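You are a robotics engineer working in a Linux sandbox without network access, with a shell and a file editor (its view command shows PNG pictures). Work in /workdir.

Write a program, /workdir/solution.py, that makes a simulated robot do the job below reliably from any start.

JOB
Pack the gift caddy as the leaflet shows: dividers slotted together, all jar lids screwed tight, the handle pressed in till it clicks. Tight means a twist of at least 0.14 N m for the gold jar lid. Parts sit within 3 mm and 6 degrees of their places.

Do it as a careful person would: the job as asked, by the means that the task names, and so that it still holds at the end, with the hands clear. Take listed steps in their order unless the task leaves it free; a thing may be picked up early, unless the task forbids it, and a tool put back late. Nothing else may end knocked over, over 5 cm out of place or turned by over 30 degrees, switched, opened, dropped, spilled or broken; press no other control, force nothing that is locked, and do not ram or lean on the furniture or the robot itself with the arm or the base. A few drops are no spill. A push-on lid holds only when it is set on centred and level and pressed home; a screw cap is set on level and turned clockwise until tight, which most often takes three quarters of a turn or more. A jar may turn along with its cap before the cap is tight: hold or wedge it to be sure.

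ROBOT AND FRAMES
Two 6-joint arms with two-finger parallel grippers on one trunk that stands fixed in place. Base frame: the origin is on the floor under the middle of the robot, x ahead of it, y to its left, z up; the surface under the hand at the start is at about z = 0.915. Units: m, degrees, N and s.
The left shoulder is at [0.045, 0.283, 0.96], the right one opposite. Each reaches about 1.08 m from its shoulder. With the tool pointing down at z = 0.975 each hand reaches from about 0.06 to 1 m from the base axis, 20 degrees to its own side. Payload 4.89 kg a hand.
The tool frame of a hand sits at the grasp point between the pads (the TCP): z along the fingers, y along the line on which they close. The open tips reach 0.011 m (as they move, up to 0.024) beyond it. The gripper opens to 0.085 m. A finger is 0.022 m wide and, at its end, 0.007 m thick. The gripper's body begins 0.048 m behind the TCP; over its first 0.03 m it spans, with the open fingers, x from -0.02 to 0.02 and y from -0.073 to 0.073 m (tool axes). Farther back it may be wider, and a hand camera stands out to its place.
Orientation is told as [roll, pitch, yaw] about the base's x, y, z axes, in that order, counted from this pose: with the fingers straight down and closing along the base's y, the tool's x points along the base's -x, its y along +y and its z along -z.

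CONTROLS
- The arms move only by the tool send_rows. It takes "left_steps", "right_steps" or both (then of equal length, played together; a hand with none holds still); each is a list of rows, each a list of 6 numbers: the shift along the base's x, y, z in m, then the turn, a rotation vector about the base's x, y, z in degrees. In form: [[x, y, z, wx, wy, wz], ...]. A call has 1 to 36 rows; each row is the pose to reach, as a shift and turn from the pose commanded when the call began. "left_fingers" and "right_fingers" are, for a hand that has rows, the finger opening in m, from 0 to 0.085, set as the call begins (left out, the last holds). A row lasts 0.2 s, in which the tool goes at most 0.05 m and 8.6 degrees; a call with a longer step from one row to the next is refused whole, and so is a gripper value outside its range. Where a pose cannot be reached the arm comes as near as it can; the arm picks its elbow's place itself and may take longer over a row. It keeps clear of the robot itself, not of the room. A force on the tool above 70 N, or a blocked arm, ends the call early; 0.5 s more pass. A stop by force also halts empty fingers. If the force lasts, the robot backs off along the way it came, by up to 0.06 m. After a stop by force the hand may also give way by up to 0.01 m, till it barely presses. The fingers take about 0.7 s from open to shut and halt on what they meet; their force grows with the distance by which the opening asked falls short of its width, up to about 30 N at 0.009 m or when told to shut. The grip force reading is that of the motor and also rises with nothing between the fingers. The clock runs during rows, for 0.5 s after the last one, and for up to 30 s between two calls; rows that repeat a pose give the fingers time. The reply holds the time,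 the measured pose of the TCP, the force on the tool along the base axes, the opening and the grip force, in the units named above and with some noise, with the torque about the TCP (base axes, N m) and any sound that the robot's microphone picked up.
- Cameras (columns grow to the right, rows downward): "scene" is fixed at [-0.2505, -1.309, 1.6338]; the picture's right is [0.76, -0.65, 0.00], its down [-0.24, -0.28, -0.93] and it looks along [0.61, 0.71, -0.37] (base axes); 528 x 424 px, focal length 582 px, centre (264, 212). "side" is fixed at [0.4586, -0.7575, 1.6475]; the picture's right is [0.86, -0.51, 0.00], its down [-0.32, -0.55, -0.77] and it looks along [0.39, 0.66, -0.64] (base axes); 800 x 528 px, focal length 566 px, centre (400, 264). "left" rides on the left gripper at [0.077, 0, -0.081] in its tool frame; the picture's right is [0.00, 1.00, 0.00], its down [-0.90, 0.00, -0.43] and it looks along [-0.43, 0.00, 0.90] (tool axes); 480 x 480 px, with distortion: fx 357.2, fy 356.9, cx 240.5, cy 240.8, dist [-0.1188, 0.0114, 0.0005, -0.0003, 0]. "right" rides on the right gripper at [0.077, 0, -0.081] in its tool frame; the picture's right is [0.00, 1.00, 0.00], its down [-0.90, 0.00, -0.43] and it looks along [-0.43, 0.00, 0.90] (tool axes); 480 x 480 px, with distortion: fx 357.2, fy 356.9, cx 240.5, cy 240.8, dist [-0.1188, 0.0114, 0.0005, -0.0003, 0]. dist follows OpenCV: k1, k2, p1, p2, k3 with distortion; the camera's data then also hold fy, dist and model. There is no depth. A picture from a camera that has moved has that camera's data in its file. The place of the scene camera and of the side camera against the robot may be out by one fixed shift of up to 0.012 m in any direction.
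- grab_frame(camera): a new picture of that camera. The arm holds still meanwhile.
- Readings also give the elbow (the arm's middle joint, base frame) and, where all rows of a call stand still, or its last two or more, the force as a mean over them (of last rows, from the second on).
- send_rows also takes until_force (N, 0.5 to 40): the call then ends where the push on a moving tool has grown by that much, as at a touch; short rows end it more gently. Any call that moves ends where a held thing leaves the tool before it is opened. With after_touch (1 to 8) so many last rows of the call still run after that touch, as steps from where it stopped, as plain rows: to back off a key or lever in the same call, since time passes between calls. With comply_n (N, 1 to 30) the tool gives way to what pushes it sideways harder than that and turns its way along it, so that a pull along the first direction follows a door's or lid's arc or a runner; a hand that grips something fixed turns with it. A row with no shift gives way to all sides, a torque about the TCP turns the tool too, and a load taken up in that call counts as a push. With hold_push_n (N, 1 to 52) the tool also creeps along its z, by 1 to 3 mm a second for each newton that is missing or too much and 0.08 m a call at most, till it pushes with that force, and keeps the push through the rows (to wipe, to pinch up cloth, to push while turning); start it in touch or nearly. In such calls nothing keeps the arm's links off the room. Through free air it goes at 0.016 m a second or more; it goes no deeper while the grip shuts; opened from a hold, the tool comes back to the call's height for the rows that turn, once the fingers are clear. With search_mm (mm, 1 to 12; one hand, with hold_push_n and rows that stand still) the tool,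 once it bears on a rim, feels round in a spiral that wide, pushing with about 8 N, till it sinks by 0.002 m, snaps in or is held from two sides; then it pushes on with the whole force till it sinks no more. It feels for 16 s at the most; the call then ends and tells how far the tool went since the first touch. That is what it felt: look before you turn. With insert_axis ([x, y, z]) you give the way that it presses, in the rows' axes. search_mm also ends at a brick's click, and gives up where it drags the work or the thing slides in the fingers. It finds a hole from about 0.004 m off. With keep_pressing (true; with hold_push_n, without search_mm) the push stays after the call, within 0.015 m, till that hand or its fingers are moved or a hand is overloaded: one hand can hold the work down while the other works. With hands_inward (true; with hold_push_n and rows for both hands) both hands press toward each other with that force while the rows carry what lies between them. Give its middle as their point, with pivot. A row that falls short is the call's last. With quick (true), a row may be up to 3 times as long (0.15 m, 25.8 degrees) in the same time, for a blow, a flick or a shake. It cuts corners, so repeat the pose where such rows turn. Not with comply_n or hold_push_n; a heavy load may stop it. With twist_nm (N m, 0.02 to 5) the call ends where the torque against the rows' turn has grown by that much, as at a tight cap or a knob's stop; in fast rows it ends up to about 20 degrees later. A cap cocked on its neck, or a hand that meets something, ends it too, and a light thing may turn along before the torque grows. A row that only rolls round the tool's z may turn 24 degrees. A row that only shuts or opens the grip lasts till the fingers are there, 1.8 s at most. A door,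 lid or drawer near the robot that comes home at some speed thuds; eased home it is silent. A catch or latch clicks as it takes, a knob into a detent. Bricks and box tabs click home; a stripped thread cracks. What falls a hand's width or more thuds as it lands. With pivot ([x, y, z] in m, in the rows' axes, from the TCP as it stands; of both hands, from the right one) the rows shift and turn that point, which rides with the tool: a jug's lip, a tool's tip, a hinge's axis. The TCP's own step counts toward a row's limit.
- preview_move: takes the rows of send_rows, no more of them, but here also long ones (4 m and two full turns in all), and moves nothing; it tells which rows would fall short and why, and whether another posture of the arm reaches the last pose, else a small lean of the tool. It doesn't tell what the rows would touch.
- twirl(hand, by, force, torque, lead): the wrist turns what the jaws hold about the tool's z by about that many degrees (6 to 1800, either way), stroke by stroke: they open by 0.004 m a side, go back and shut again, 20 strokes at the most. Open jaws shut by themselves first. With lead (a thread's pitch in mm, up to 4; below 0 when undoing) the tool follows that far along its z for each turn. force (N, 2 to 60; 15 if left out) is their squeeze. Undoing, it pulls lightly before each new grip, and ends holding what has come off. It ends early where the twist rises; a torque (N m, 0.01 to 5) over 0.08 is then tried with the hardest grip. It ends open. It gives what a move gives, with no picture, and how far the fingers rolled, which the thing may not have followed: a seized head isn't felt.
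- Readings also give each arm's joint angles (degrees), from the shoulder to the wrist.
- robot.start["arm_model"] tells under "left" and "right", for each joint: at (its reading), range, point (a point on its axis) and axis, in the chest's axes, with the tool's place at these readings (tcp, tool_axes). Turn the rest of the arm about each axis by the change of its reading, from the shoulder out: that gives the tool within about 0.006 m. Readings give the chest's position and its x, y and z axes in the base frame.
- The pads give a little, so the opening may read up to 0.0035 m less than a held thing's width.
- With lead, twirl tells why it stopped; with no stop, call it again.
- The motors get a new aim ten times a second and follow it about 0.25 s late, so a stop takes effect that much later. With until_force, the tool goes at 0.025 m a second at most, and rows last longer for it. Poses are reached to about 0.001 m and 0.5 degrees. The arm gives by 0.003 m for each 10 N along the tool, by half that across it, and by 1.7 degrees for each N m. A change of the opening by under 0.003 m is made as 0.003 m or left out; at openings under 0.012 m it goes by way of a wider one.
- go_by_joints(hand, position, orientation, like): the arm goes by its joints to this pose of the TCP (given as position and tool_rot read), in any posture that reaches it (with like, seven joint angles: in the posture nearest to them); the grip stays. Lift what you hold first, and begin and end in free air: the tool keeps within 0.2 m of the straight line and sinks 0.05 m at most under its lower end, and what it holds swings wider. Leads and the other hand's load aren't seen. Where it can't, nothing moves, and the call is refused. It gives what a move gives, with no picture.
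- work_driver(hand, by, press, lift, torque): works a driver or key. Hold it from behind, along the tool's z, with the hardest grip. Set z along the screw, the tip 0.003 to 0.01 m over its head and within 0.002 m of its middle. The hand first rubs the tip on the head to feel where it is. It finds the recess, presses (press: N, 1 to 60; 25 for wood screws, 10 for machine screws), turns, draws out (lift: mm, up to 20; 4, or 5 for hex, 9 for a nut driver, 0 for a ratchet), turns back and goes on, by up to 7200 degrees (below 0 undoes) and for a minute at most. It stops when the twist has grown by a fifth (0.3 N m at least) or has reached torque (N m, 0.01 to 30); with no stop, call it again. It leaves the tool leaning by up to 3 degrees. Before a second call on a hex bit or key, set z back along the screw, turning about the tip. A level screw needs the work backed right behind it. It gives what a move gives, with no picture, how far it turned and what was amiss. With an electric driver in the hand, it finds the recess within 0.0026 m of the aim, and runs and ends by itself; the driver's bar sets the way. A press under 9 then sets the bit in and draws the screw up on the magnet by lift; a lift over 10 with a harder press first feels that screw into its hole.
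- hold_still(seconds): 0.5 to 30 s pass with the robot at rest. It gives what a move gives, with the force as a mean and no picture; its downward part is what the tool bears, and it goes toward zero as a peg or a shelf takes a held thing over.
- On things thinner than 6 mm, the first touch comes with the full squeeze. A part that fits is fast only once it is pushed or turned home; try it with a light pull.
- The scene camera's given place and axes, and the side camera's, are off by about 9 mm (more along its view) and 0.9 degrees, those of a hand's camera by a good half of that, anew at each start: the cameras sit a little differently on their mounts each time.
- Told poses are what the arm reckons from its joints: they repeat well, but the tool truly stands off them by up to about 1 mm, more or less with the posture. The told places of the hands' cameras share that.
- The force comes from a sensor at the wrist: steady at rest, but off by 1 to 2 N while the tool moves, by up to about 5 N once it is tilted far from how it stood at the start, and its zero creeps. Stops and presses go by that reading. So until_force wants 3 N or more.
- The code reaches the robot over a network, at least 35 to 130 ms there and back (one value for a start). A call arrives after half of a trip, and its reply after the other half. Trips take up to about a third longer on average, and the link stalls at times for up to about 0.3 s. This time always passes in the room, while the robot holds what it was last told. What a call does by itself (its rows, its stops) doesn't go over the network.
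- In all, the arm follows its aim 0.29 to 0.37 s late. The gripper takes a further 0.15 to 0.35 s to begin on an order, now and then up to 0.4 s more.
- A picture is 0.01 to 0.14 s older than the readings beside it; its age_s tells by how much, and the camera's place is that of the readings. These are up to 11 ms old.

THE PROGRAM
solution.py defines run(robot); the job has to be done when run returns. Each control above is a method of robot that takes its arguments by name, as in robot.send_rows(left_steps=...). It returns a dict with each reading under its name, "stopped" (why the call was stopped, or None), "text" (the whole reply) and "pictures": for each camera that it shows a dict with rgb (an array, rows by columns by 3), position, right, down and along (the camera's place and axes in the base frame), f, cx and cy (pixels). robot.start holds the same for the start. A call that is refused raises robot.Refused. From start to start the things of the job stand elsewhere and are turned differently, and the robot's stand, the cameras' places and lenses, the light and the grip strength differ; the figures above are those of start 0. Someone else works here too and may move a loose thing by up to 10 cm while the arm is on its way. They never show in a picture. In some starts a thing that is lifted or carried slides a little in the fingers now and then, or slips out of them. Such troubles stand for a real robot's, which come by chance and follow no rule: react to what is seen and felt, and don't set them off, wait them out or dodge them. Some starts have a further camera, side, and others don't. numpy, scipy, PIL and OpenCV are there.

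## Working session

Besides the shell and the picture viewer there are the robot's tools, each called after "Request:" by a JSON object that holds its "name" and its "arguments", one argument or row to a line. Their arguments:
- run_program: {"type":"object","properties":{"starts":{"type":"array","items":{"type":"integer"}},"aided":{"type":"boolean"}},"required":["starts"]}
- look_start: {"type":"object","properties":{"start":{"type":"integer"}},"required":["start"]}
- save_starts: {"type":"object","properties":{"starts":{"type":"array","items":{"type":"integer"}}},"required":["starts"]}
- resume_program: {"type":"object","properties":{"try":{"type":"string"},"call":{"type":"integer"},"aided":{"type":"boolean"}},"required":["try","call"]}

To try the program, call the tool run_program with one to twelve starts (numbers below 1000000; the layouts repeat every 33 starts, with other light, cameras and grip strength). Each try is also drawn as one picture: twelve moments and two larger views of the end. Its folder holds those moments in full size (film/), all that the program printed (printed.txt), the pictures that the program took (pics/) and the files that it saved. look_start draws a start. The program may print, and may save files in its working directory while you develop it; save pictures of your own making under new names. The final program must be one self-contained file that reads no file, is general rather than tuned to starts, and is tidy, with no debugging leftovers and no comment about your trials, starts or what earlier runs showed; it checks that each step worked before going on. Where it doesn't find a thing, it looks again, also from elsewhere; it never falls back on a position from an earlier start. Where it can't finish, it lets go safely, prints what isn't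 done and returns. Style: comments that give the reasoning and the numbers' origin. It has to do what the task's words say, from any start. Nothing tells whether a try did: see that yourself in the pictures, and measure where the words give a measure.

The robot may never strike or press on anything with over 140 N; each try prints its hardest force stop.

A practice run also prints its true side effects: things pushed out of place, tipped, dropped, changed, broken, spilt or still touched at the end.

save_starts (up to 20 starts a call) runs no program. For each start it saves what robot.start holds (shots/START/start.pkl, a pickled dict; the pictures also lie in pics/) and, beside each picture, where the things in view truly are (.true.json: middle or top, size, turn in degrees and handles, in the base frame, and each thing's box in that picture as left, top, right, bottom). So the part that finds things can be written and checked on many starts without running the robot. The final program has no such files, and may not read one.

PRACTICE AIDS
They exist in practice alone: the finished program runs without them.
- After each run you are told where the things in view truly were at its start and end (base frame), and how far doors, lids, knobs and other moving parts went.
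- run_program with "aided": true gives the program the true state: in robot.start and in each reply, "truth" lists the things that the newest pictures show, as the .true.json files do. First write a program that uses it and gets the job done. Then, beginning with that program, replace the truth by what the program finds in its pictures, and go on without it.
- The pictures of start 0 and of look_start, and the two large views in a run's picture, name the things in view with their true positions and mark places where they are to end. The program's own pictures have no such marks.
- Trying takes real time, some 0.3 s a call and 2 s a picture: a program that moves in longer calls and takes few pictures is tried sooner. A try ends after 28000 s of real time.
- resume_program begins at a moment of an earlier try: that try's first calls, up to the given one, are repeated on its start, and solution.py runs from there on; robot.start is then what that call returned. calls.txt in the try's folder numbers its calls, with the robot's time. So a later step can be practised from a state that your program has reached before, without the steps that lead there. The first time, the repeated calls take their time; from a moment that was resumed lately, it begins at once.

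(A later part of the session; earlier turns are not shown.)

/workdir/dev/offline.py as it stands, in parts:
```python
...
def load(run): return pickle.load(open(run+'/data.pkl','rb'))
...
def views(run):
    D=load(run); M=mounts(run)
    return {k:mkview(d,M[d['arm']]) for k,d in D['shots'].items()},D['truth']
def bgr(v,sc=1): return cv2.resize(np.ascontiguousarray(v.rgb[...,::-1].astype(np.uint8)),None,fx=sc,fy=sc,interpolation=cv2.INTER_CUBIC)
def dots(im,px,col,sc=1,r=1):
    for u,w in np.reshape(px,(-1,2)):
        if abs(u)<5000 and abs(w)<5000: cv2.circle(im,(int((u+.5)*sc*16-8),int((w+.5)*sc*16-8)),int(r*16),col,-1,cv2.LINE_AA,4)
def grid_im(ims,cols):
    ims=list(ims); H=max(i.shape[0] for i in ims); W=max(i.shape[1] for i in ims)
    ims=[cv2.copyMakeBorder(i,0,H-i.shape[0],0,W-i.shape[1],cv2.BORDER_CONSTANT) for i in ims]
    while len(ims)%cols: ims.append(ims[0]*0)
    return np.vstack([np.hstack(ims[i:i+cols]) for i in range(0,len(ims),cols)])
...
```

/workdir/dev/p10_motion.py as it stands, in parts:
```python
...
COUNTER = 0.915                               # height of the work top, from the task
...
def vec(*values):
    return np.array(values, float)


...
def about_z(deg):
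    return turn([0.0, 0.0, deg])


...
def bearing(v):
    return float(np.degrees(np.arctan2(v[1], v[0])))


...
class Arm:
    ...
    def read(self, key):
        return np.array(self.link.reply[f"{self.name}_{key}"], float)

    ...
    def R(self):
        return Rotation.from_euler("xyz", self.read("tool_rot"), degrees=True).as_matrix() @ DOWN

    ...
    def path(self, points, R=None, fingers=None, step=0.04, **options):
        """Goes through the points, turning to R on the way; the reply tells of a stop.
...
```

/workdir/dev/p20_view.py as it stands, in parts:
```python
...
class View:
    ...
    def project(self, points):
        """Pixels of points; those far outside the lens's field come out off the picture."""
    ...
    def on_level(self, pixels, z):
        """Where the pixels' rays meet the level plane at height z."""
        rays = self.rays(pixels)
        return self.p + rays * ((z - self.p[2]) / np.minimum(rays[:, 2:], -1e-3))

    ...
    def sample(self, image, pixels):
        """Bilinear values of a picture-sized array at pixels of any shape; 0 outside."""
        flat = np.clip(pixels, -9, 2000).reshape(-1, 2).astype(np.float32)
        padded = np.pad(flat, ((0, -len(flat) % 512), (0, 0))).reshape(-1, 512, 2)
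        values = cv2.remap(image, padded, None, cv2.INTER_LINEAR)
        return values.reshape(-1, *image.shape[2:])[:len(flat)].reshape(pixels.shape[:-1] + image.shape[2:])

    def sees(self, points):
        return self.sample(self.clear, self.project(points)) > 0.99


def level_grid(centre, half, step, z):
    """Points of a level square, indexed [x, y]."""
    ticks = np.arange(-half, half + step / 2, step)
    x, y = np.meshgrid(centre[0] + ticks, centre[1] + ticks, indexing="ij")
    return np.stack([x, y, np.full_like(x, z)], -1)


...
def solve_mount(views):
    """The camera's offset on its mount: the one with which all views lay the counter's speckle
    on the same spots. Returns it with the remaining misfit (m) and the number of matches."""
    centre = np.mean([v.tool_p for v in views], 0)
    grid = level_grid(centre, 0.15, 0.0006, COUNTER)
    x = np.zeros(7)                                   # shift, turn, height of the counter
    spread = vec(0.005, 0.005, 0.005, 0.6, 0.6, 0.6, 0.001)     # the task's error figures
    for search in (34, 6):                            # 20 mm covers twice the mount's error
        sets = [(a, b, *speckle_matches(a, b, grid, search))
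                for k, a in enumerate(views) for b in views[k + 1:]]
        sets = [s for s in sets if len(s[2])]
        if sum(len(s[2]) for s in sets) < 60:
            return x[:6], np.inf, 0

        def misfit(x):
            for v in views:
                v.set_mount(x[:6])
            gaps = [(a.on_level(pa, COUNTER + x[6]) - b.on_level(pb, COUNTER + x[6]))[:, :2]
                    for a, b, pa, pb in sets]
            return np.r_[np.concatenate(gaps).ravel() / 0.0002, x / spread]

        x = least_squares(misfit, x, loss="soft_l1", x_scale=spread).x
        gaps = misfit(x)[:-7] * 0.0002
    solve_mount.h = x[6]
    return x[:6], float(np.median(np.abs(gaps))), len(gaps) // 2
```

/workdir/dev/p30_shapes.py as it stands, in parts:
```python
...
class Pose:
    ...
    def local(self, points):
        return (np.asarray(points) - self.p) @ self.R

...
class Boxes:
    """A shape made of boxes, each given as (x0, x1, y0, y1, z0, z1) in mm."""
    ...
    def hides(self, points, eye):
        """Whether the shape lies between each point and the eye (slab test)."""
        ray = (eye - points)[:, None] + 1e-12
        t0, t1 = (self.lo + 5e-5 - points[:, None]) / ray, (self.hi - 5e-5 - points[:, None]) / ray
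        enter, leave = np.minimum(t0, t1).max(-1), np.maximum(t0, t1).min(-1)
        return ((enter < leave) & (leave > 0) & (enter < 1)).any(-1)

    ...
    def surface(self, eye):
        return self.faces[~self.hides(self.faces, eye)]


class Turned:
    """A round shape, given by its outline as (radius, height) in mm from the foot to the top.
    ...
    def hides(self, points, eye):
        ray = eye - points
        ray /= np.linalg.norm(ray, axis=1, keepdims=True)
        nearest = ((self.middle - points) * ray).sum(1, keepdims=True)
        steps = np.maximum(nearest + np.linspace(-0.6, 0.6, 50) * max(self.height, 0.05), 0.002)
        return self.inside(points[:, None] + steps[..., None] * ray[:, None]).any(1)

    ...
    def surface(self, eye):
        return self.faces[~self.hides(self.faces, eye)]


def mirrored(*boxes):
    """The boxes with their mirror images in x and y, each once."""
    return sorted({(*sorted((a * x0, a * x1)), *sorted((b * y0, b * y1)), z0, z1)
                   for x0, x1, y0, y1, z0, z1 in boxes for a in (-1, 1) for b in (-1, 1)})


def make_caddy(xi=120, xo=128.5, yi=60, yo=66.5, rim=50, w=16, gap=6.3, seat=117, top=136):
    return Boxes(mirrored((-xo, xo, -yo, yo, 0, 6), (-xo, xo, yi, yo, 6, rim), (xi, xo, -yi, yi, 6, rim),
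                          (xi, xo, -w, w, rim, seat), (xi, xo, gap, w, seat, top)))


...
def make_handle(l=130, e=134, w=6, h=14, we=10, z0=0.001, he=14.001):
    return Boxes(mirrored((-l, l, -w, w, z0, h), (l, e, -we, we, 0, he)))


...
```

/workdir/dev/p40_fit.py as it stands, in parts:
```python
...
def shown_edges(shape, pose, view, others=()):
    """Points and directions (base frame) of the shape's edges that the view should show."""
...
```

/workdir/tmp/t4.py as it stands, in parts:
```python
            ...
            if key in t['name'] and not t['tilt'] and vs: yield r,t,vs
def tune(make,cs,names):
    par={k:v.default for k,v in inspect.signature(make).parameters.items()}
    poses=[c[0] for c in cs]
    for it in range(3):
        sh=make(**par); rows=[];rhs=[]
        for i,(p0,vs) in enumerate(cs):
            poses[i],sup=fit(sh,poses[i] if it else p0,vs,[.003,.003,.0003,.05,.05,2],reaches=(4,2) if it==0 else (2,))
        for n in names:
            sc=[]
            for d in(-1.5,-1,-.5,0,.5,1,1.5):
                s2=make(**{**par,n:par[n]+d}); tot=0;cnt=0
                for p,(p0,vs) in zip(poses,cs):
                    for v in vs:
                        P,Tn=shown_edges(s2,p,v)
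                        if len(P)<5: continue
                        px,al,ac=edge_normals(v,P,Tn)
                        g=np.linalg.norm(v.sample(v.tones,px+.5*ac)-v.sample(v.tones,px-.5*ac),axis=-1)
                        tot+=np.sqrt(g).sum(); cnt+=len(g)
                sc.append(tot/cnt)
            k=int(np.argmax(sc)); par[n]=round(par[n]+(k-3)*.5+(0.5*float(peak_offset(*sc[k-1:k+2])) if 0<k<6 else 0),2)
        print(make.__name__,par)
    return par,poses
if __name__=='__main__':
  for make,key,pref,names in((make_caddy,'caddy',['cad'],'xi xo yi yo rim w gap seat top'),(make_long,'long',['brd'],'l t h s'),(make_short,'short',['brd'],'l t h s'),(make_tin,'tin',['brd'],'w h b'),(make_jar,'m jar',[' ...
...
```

View /workdir/tmp/a.png

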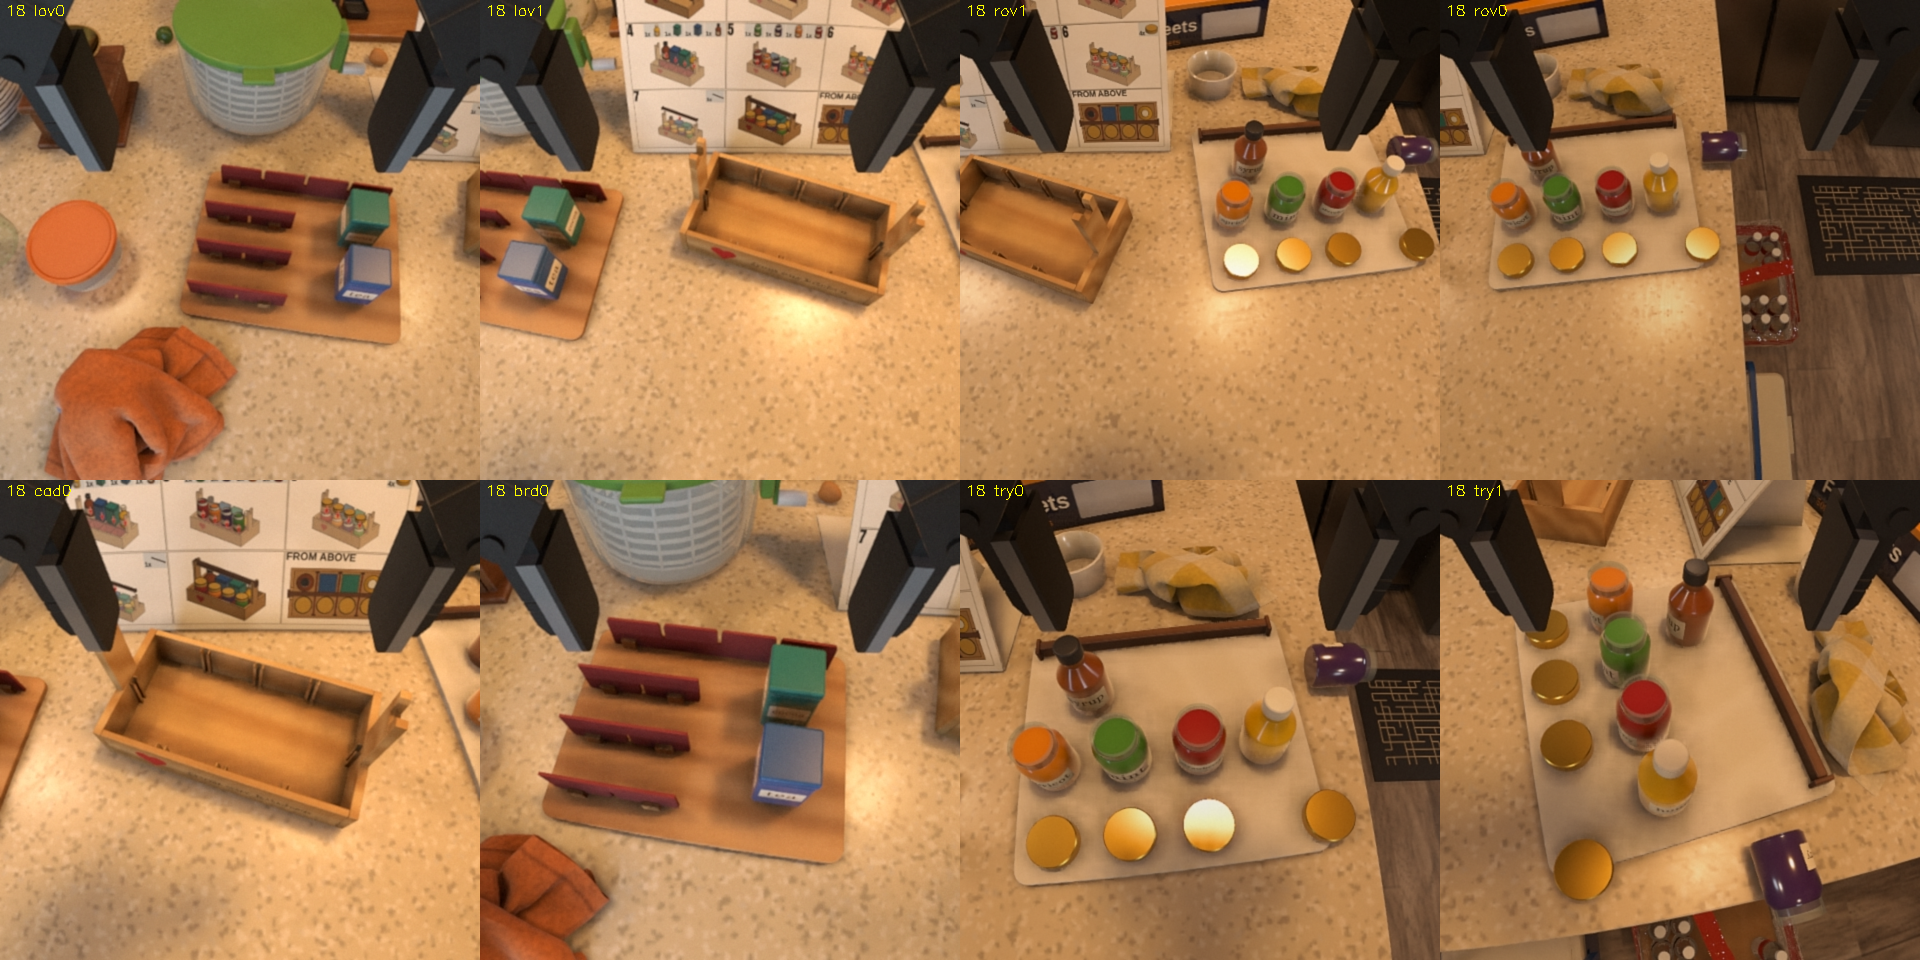

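View /workdir/tmp/b.png

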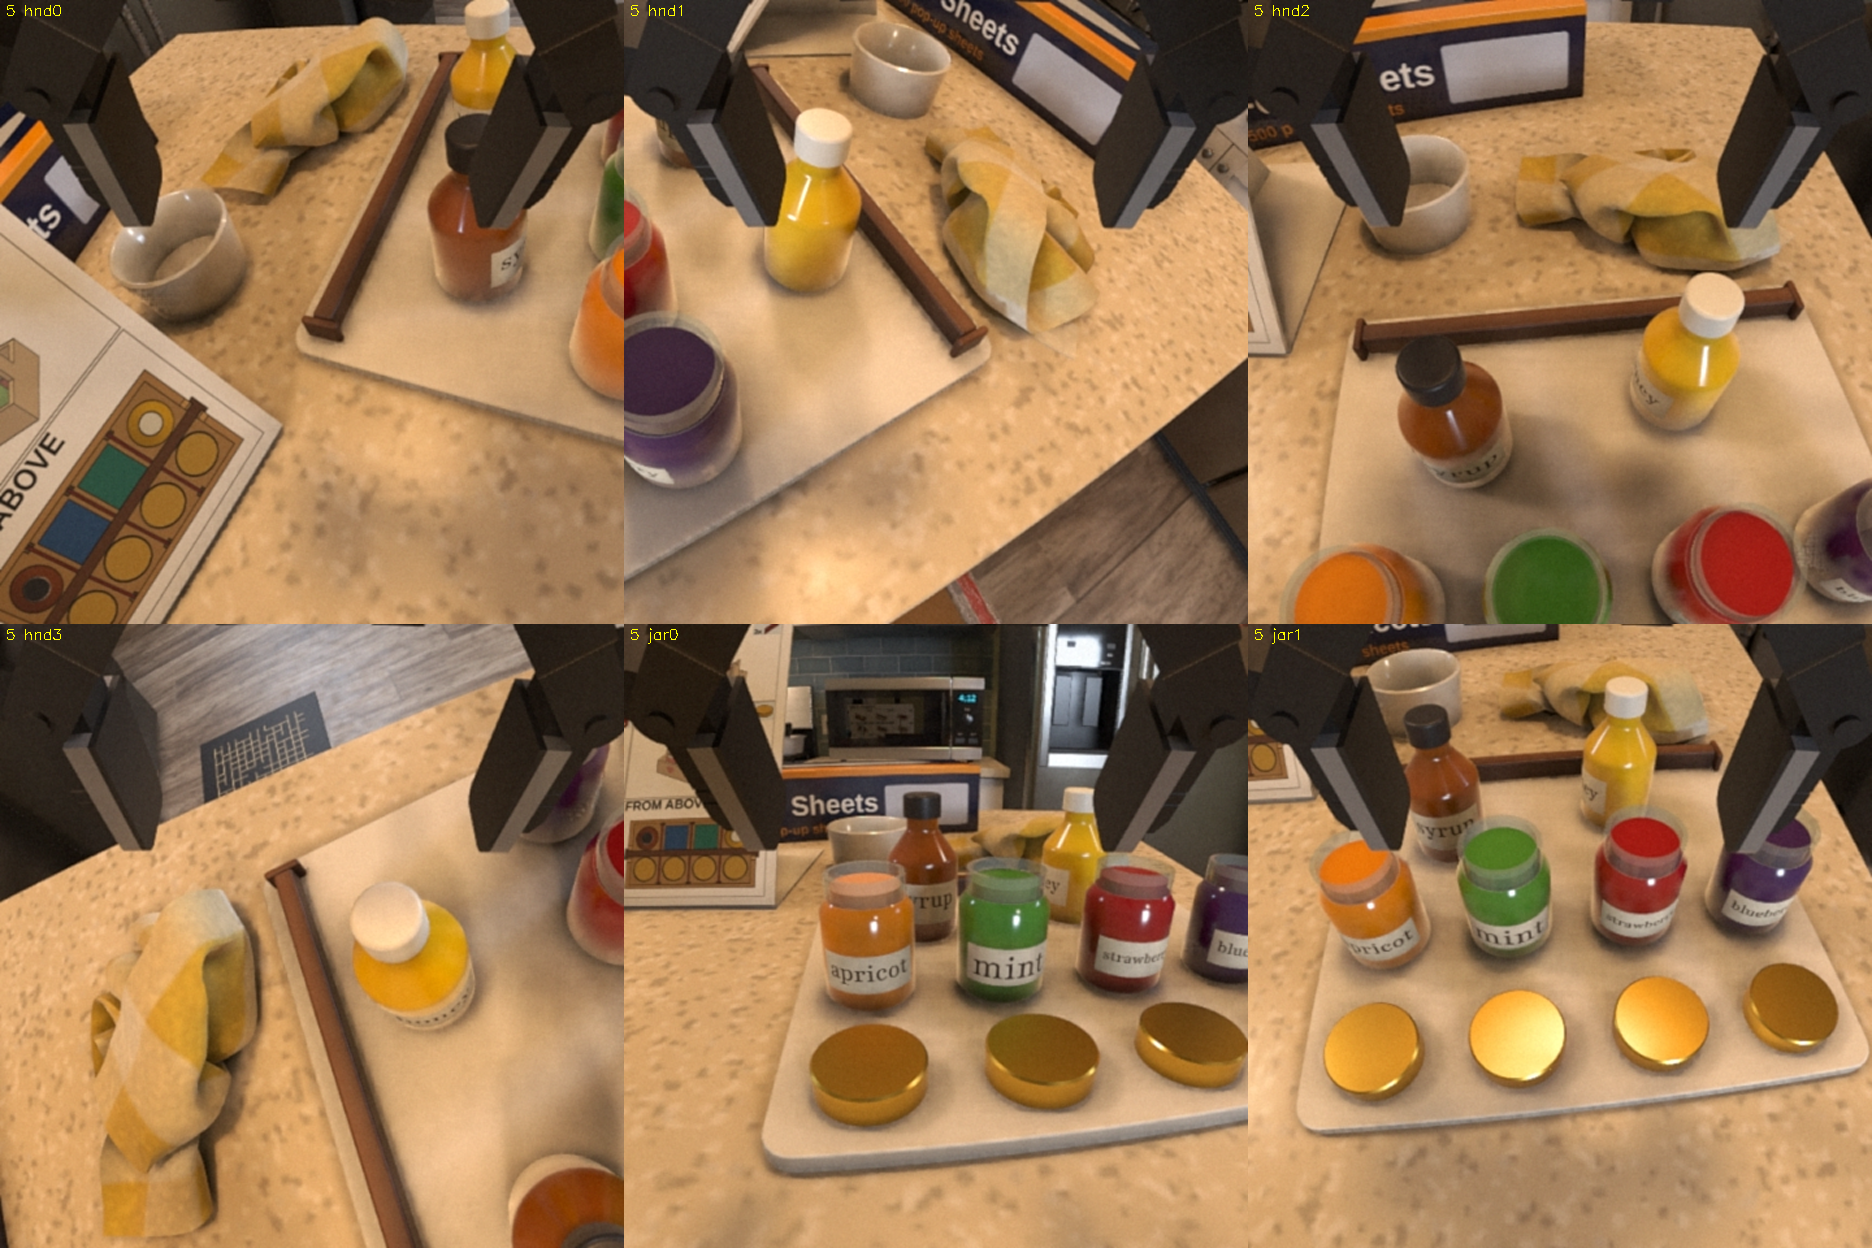

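View /workdir/start0/pics/000_side.png

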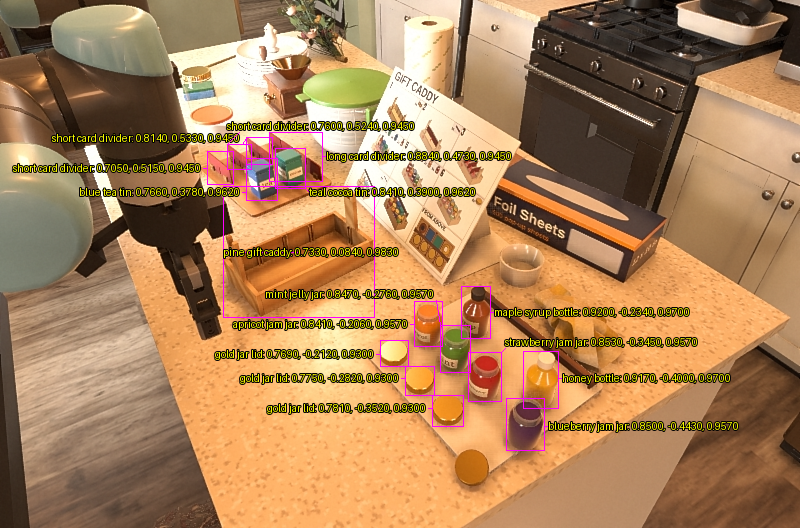

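```bash
cd /workdir && cat > tmp/t5.py <<'EOF'
exec(open('/workdir/dev/offline.py').read())
V,T=views('runs/007_start5')
v=V['hnd2']
# ends picked in the rotated montage (scale 1.3)
def px(x,y,ox,oy): return np.array([479-(x-ox)/1.3,479-(y-oy)/1.3])
a=v.on_level([px(1360,335,1248,0)],0.934)[0]; b=v.on_level([px(1797,298,1248,0)],0.934)[0]
print(a,b,np.linalg.norm(a-b))
P=Pose([*(a+b)[:2]/2,0.924],about_z(bearing(a-b)))
sh=make_handle()
vs=[V[f'hnd{i}'] for i in range(4)]
P,s=fit(sh,P,vs,[.005,.005,.0003,.05,.05,2],reaches=(8,5,3,2))
print(P.p,P.yaw,s)
ex,ey=P.R[:,0],P.R[:,1]
ims=[]
for n,sx in (('hnd0',1),('hnd1',-1),('hnd3',-1),('hnd2',1),('hnd2',-1)):
    v=V[n]; c=v.project(P([sx*0.128,0,0.007]))
    im=bgr(v,8); 
    e,_=shown_edges(sh,P,v)
    im2=im.copy(); dots(im2,v.project(e),(0,255,255),8,1.5)
    x,y=(c*8).astype(int); 
    crop=lambda I: cv2.copyMakeBorder(I,200,200,200,200,0)[y:y+400,x:x+400][::-1,::-1]
    ims.append(np.vstack([crop(im),crop(im2)]))
cv2.imwrite('tmp/a.png',np.hstack(ims))
EOF
python tmp/t5.py
```

```text
[ 0.9539 -0.241   0.934 ] [ 0.9838 -0.5077  0.934 ] 0.2683951484963136
[ 0.9683 -0.3732  0.9242] 96.62751431926704 0.6008257865905762
```

View /workdir/tmp/a.png

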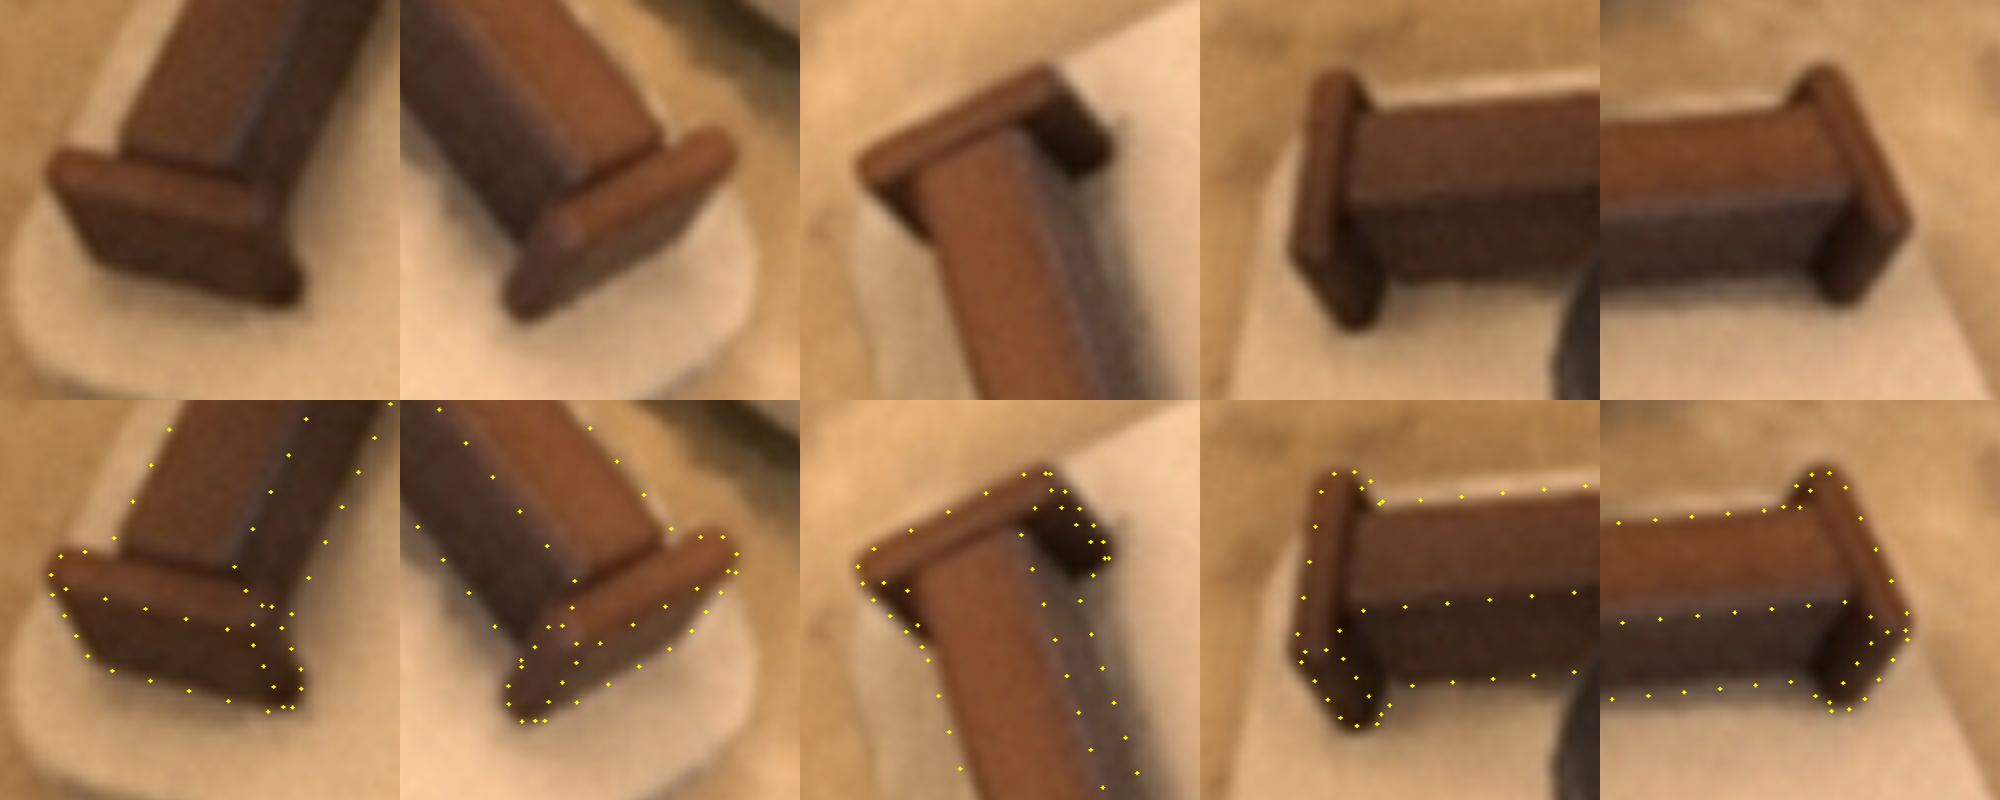

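```bash
cd /workdir && cat > tmp/t6.py <<'EOF'
exec(open('/workdir/dev/offline.py').read())
import inspect
s=open('tmp/t4.py').read(); exec(s[s.index('def tune'):s.index('if __name__')])
V,T=views('runs/007_start5')
vs=[V[f'hnd{i}'] for i in range(4)]
def mh(l=130,e=134,w=5.5,h=13,we=10,z0=1.5,he=15):
    return Boxes(mirrored((-l, l, -w, w, z0, h), (l, e, -we, we, 0, he)),0.002)
par,poses=tune(mh,[(Pose([0.9683,-0.3732,0.924],about_z(96.63)),vs)],'l e w h we z0 he'.split())
print(poses[0].p)
EOF
python tmp/t6.py; python - <<'EOF'
import json
T=json.load(open('/workdir/shots/0/pics/000_side.true.json')) if False else None
import glob
f=glob.glob('/workdir/shots/0/**/*side*.true.json',recursive=True); print(f)
T=json.load(open(f[0]))
T=T if isinstance(T,list) else T.get('things',T)
for t in T: print({k:v for k,v in t.items() if k not in('box',)})
EOF
```

```text
mh {'l': 130.28, 'e': 134.1, 'w': 6.01, 'h': 13.21, 'we': 10.24, 'z0': 0.0, 'he': 14.77}
mh {'l': 130.19, 'e': 134.03, 'w': 5.72, 'h': 13.38, 'we': 10.26, 'z0': -0.71, 'he': 14.62}
mh {'l': 130.33, 'e': 134.01, 'w': 5.57, 'h': 13.41, 'we': 10.32, 'z0': -1.12, 'he': 14.4}
[ 0.9682 -0.3728  0.925 ]
['/workdir/shots/0/pics/000_side.true.json']
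{'name': 'pine gift caddy', 'centre': [0.733, 0.084, 0.983], 'size': [0.258, 0.134, 0.136], 'yaw': -172.0, 'tilt': 0, 'foot_top_z': [0.915, 1.051]}
{'name': 'long card divider', 'centre': [0.884, 0.473, 0.945], 'size': [0.238, 0.003, 0.042], 'yaw': -81.0, 'tilt': 0, 'foot_top_z': [0.924, 0.966]}
{'name': 'short card divider', 'centre': [0.814, 0.533, 0.945], 'size': [0.118, 0.003, 0.042], 'yaw': -81.0, 'tilt': 0, 'foot_top_z': [0.924, 0.966]}
{'name': 'short card divider', 'centre': [0.76, 0.524, 0.945], 'size': [0.118, 0.003, 0.042], 'yaw': -81.0, 'tilt': 0, 'foot_top_z': [0.924, 0.966]}
{'name': 'short card divider', 'centre': [0.705, 0.515, 0.945], 'size': [0.118, 0.003, 0.042], 'yaw': -81.0, 'tilt': 0, 'foot_top_z': [0.924, 0.966]}
{'name': 'strawberry jam jar', 'centre': [0.853, -0.345, 0.957], 'size': [0.047, 0.047, 0.066], 'yaw': -85.0, 'tilt': 0, 'foot_top_z': [0.924, 0.99]}
{'name': 'apricot jam jar', 'centre': [0.841, -0.206, 0.957], 'size': [0.047, 0.047, 0.066], 'yaw': -85.0, 'tilt': 0, 'foot_top_z': [0.924, 0.99]}
{'name': 'blueberry jam jar', 'centre': [0.85, -0.443, 0.957], 'size': [0.047, 0.047, 0.066], 'yaw': 177.0, 'tilt': 0, 'foot_top_z': [0.924, 0.99]}
{'name': 'mint jelly jar', 'centre': [0.847, -0.276, 0.957], 'size': [0.047, 0.047, 0.066], 'yaw': -85.0, 'tilt': 0, 'foot_top_z': [0.924, 0.99]}
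{'name': 'maple syrup bottle', 'centre': [0.92, -0.234, 0.97], 'size': [0.046, 0.046, 0.092], 'yaw': -85.0, 'tilt': 0, 'foot_top_z': [0.924, 1.016]}
{'name': 'blue tea tin', 'centre': [0.766, 0.378, 0.962], 'size': [0.047, 0.047, 0.076], 'yaw': -81.0, 'tilt': 0, 'foot_top_z': [0.924, 1.0]}
{'name': 'teal cocoa tin', 'centre': [0.841, 0.39, 0.962], 'size': [0.047, 0.047, 0.076], 'yaw': -81.0, 'tilt': 0, 'foot_top_z': [0.924, 1.0]}
{'name': 'honey bottle', 'centre': [0.917, -0.4, 0.97], 'size': [0.046, 0.046, 0.092], 'yaw': 97.0, 'tilt': 0, 'foot_top_z': [0.924, 1.016]}
{'name': 'gold jar lid', 'centre': [0.769, -0.212, 0.93], 'size': [0.046, 0.046, 0.013], 'yaw': -85.0, 'tilt': 0, 'foot_top_z': [0.924, 0.937]}
{'name': 'gold jar lid', 'centre': [0.775, -0.282, 0.93], 'size': [0.046, 0.046, 0.013], 'yaw': -85.0, 'tilt': 0, 'foot_top_z': [0.924, 0.937]}
{'name': 'gold jar lid', 'centre': [0.781, -0.352, 0.93], 'size': [0.046, 0.046, 0.013], 'yaw': -85.0, 'tilt': 0, 'foot_top_z': [0.924, 0.937]}
```

```bash
cd /workdir && python - <<'EOF'
s=open('dev/p30_shapes.py').read()
i=s.index('def make_caddy')
s=s[:i]+'''# Sizes in mm, measured in rectified hand camera pictures.
CADDY = Boxes(mirrored((-128.6, 128.6, -66.8, 66.8, 0, 6),            # floor
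                       (-128.6, 128.6, 60.2, 66.8, 6, 50.3),          # long walls
                       (120.15, 128.6, -60.2, 60.2, 6, 50.3),         # end walls
                       (120.15, 128.6, -16, 16, 50.3, 117.2),         # uprights
                       (120.15, 128.6, 6.4, 16, 117.2, 134.6)))       # their forks
LONG = Boxes(mirrored((-119, 119, -1.5, 1.5, 0, 21), (1.9, 58.1, -1.5, 1.5, 21, 42),
                      (61.9, 119, -1.5, 1.5, 21, 42)), 0.003)
SHORT = Boxes(mirrored((-59, 59, -1.5, 1.5, 21, 41.8), (2, 59, -1.5, 1.5, 0, 21)), 0.003)
HANDLE = Boxes(mirrored((-130.2, 130.2, -5.8, 5.8, 0.5, 14), (130.2, 134, -10.3, 10.3, 0, 15)), 0.003)
TIN = Boxes([(-21.7, 21.7, -21.7, 21.7, 0, 64), (-22.8, 22.8, -22.8, 22.8, 64, 75.2)], 0.003)
# A jar's clear neck (39.5 mm across, up to 66 mm) hardly shows; the jam inside it does.
JAR = Turned([(20.9, 0), (22.9, 3), (22.9, 48.7), (19.75, 54.4), (16.75, 54.5), (16.75, 60.4)], (3, 5))
BOTTLE = Turned([(20.5, 0), (22.5, 3), (22.5, 52), (10, 71), (10, 77.5), (11.8, 77.6), (11.8, 91.3)], (5, 6))
LID = Turned([(22.4, 0), (22.4, 13.2)], (1,))
'''
open('dev/p30_shapes.py','w').write(s)
s=open('dev/p20_view.py').read().replace("    solve_mount.h = x[6]\n","")
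open('dev/p20_view.py','w').write(s)
EOF
cat > tmp/t7.py <<'EOF'
exec(open('/workdir/dev/offline.py').read())
import collections
runs=[r for r in sorted(glob.glob('runs/00[567]_*')) if os.path.exists(r+'/data.pkl')]
def tpose(t): return Pose([*t['centre'][:2],t['foot_top_z'][0]],about_z(t['yaw']))
SH={'caddy':CADDY,'long':LONG,'short':SHORT,' tin':TIN,'m jar':JAR,'y jar':JAR,'bottle':BOTTLE,'lid':LID}
def col(rgb):
    l=np.log(rgb+8); return np.stack([l.mean(-1),l[...,0]-l[...,1],l[...,2]-l[...,1]],-1)
out=collections.defaultdict(list); seen=set()
for r in runs:
    V,T=views(r)
    ref={}
    for h in 'lr':
        v=V[h+'cal0']; g=level_grid(v.tool_p,0.06,0.004,COUNTER); ref[h]=np.median(col(v.sample(v.rgb,v.project(g))).reshape(-1,3),0)
    print(r,ref['l'],ref['r'], [np.median(V[k].rgb[300:].reshape(-1,3),0) for k in ('lcal0','lov1','rov1') if k in V])
    for k,v in V.items():
        if 'cal' in k: continue
        h='l' if k[:3] in('lov','cad','brd','det') else 'r'
        for t in T:
            sh=[s for n,s in SH.items() if n in t['name']]
            if not sh or t['tilt']: continue
            P=tpose(t); q=sh[0].surface(P.local(v.p))
            for part,m in (('top',q[:,2]>sh[0].height-0.0005),('side',(q[:,2]<0.052)&(q[:,2]>0.036) if sh[0] in (JAR,BOTTLE) else (q[:,2]<sh[0].height-0.002)&(q[:,2]>sh[0].height*0.6))):
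                w=P(q[m]); w=w[v.sees(w)]
                if len(w)>5: out[t['name'],part].append(np.median(col(v.sample(v.rgb,v.project(w)))-ref[h],0))
for k,a in sorted(out.items()):
    a=np.array(a); print(f'{k[0][:16]:16s} {k[1]:4s}',len(a),*[np.round(np.percentile(a,p,0),2) for p in (8,50,92)])
EOF
python tmp/t7.py
```

```text
runs/005_start0 [ 5.1775  0.266  -0.385 ] [ 5.1458  0.3017 -0.4905] [array([179., 125.,  80.], dtype=float32), array([178., 140.,  93.], dtype=float32), array([157., 109.,  59.], dtype=float32)]
runs/005_start10 [ 5.1927  0.2527 -0.3921] [ 5.27    0.1968 -0.3977] [array([164., 112.,  63.], dtype=float32), array([160., 126.,  84.], dtype=float32), array([133., 103.,  60.], dtype=float32)]
runs/006_start13 [ 4.9764  0.2859 -0.4954] [ 5.1025  0.3083 -0.4931] [array([118.,  76.,  38.], dtype=float32), array([124.,  98.,  52.], dtype=float32), array([156., 109.,  62.], dtype=float32)]
runs/006_start15 [ 5.148   0.2766 -0.4695] [ 5.218   0.2228 -0.4187] [array([125.,  79.,  42.], dtype=float32), array([150., 116.,  60.], dtype=float32), array([149., 110.,  62.], dtype=float32)]
runs/006_start17 [ 5.0449  0.3455 -0.448 ] [ 5.168   0.2696 -0.4009] [array([148.,  94.,  50.], dtype=float32), array([151., 110.,  71.], dtype=float32), array([117.,  84.,  47.], dtype=float32)]
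runs/006_start18 [ 5.2645  0.2491 -0.361 ] [ 5.1067  0.2826 -0.4338] [array([166., 112.,  67.], dtype=float32), array([167., 131.,  87.], dtype=float32), array([147., 108.,  67.], dtype=float32)]
runs/006_start19 [ 4.7871  0.301  -0.4543] [ 4.9821  0.3658 -0.5368] [array([108.,  72.,  49.], dtype=float32), array([114.,  96.,  60.], dtype=float32), array([125.,  82.,  42.], dtype=float32)]
runs/006_start31 [ 5.0713  0.1735 -0.2929] [ 5.1243  0.297  -0.5075] [array([126.,  89.,  63.], dtype=float32), array([127., 113.,  77.], dtype=float32), array([153., 113.,  66.], dtype=float32)]
runs/007_start5 [ 5.245   0.259  -0.3692] [ 5.2349  0.2383 -0.3672] [array([137.,  98.,  58.], dtype=float32)]
apricot jam jar  side 57 [-0.88  0.17 -0.78] [-0.71  0.31 -0.66] [-0.45  0.37 -0.2 ]
apricot jam jar  top  52 [-0.92  0.14 -1.83] [-0.68  0.4  -1.14] [-0.15  0.44 -0.16]
blue tea tin     side 42 [-0.87 -0.55  0.29] [-0.64 -0.3   0.6 ] [-0.29 -0.03  0.79]
blue tea tin     top  41 [-0.69 -0.52  0.41] [-0.42 -0.35  0.53] [-0.28 -0.19  0.67]
blueberry jam ja side 23 [-1.08  0.08  0.32] [-0.85  0.13  0.45] [-0.72  0.17  0.6 ]
blueberry jam ja top  19 [-1.15  0.06  0.47] [-1.05  0.32  0.71] [-0.82  0.37  0.76]
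gold jar lid     side 152 [-0.85 -0.06 -0.67] [-0.58  0.11 -0.49] [-0.11  0.16 -0.09]
gold jar lid     top  151 [-1.02 -0.25 -0.94] [-0.53  0.14 -0.73] [0.29 0.2  0.15]
honey bottle     side 44 [-0.68  0.03 -0.71] [-0.45  0.09 -0.49] [-0.3   0.12 -0.3 ]
honey bottle     top  40 [-0.01 -0.11  0.07] [ 0.1  -0.05  0.1 ] [ 0.18 -0.03  0.12]
long card divide side 46 [-1.65  0.43  0.1 ] [-1.05  0.55  0.31] [-0.51  0.72  0.46]
long card divide top  44 [-0.79  0.16 -0.04] [-0.56  0.41  0.03] [-0.28  0.58  0.17]
maple syrup bott side 53 [-0.97  0.07 -0.29] [-0.77  0.17 -0.06] [-0.38  0.34  0.03]
maple syrup bott top  37 [-1.31 -0.05  0.05] [-1.16  0.    0.13] [-0.72  0.04  0.19]
mint jelly jar   side 51 [-0.98 -0.42 -0.45] [-0.82 -0.32 -0.4 ] [-0.69 -0.2  -0.18]
mint jelly jar   top  46 [-0.99 -0.57 -0.79] [-0.83 -0.53 -0.69] [-0.56 -0.41 -0.39]
pine gift caddy  side 41 [-0.69  0.07 -0.31] [-0.58  0.15 -0.22] [-0.34  0.19 -0.09]
pine gift caddy  top  31 [-0.54  0.1  -0.37] [-0.33  0.14 -0.22] [-0.17  0.23 -0.15]
short card divid side 118 [-1.33  0.39  0.01] [-0.99  0.55  0.32] [-0.28  0.74  0.5 ]
short card divid top  108 [-0.88  0.39  0.01] [-0.69  0.55  0.14] [-0.31  0.64  0.28]
strawberry jam j side 48 [-1.08  0.4   0.01] [-0.91  0.52  0.05] [-0.73  0.71  0.09]
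strawberry jam j top  42 [-1.28  0.99 -0.  ] [-1.16  1.23  0.04] [-0.97  1.34  0.17]
teal cocoa tin   side 43 [-1.06 -0.76 -0.02] [-0.77 -0.48  0.14] [-0.42 -0.25  0.29]
teal cocoa tin   top  42 [-0.67 -0.77  0.04] [-0.52 -0.65  0.1 ] [-0.3  -0.43  0.22]
```

```bash
cd /workdir && cat > tmp/t8.py <<'EOF'
exec(open('/workdir/dev/offline.py').read())
import collections
runs=[r for r in sorted(glob.glob('runs/00[567]_*')) if os.path.exists(r+'/data.pkl')]
def tpose(t): return Pose([*t['centre'][:2],t['foot_top_z'][0]],about_z(t['yaw']))
SH={'caddy':CADDY,'long':LONG,'short':SHORT,' tin':TIN,'m jar':JAR,'y jar':JAR,'bottle':BOTTLE,'lid':LID}
def col(rgb):
    l=np.log(rgb+20); return np.stack([np.log(rgb.mean(-1)+20),l[...,0]-l[...,1],l[...,2]-l[...,1]],-1)
out=collections.defaultdict(list); rng=np.random.default_rng(0)
for r in runs:
    V,T=views(r); ref={}
    for h in 'lr':
        v=V[h+'cal0']; g=level_grid(v.tool_p,0.06,0.004,COUNTER); ref[h]=np.median(v.sample(v.rgb,v.project(g)).reshape(-1,3),0)
    O=[([s for n,s in SH.items() if n in t['name']][0],tpose(t),t['name']) for t in T if not t['tilt']]
    for k,v in V.items():
        if 'cal' in k: continue
        h='l' if k[:3] in('lov','cad','brd','det') else 'r'
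        F=col(cv2.GaussianBlur(v.rgb,(0,0),.8)/ref[h]*vec(190,160,125)).astype(np.float32)
        g=level_grid(vec(.6,0),0.12,0.02,COUNTER).reshape(-1,3); g=g[v.sees(g)]; out['counter']+=list(v.sample(F,v.project(g))) if len(g) else []
        if k=='hnd2': O.append((HANDLE,Pose([0.9683,-0.3732,0.924],about_z(96.63)),'handle'))
        for sh,P,n in O:
            if np.linalg.norm(P.p-v.p)>.55: continue
            q=sh.surface(P.local(v.p))
            if sh in (JAR,BOTTLE,TIN): q=q[(q[:,2]>0.04)&(q[:,2]<(0.075 if sh is BOTTLE else 1))]
            q=q+(sh.middle-q)*[.1,.1,.1]
            w=P(q); w=w[v.sees(w)]
            for s2,P2,n2 in O:
                if P2 is not P and len(w) and np.linalg.norm(P2.p-P.p)<.2: w=w[~s2.hides(P2.local(w),P2.local(v.p))]
            if len(w)>5: out[n.replace('long ','').replace('short ','')]+=list(v.sample(F,v.project(w[rng.permutation(len(w))[:60]])))
pickle.dump(out,open('tmp/cols.pkl','wb'))
ims=[]
for n,a in sorted(out.items()):
    a=np.array(a); im=np.full((300,400,3),255,np.uint8)
    for t in np.arange(-1,1.6,.5):
        cv2.line(im,(int(150+t*160),0),(int(150+t*160),300),(200,200,200) if t else (0,0,0)); cv2.line(im,(0,int(80-t*160)),(400,int(80-t*160)),(200,200,200) if t else (0,0,0))
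    for b,x,y in a[rng.permutation(len(a))[:2500]]:
        c=cv2.applyColorMap(np.uint8([[np.clip((b-3.6)/2,0,1)*255]]),cv2.COLORMAP_JET)[0,0]
        cv2.circle(im,(int(150+x*160),int(80-y*160)),1,tuple(int(k) for k in c),-1)
    cv2.putText(im,n,(2,290),0,.6,0,1); ims.append(im)
    print(f'{n[:12]:12s}',*[np.round(np.percentile(a,p,0),2) for p in (10,50,90)])
cv2.imwrite('tmp/a.png',grid_im(ims,4))
EOF
python tmp/t8.py
```

```text
apricot jam  [ 4.55  0.3  -1.32] [ 4.74  0.43 -0.68] [ 4.95  0.53 -0.27]
blue tea tin [ 4.45 -0.33  0.13] [ 4.71 -0.16  0.28] [4.97 0.01 0.49]
blueberry ja [4.19 0.12 0.01] [4.37 0.25 0.22] [4.67 0.42 0.42]
card divider [ 3.89  0.44 -0.23] [4.32 0.58 0.  ] [4.77 0.71 0.14]
counter      [ 4.64  0.16 -0.5 ] [ 5.02  0.19 -0.27] [ 5.18  0.34 -0.2 ]
gold jar lid [ 4.41 -0.01 -1.  ] [ 4.77  0.28 -0.82] [ 5.32  0.33 -0.22]
handle       [ 3.97  0.17 -0.31] [ 4.3   0.23 -0.18] [ 4.53  0.36 -0.08]
honey bottle [ 4.63  0.18 -1.43] [ 4.79  0.26 -1.04] [ 4.96  0.31 -0.52]
maple syrup  [ 4.22  0.3  -0.73] [ 4.38  0.47 -0.43] [ 4.6   0.56 -0.21]
mint jelly j [ 4.27 -0.34 -0.83] [ 4.47 -0.21 -0.58] [ 4.66 -0.05 -0.27]
pine gift ca [ 4.21  0.26 -0.56] [ 4.66  0.33 -0.48] [ 4.97  0.38 -0.34]
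strawberry j [ 4.25  0.36 -0.22] [ 4.41  0.75 -0.14] [ 4.65  1.2  -0.04]
teal cocoa t [ 4.26 -0.57 -0.21] [ 4.66 -0.38 -0.09] [ 4.89 -0.12  0.05]
```

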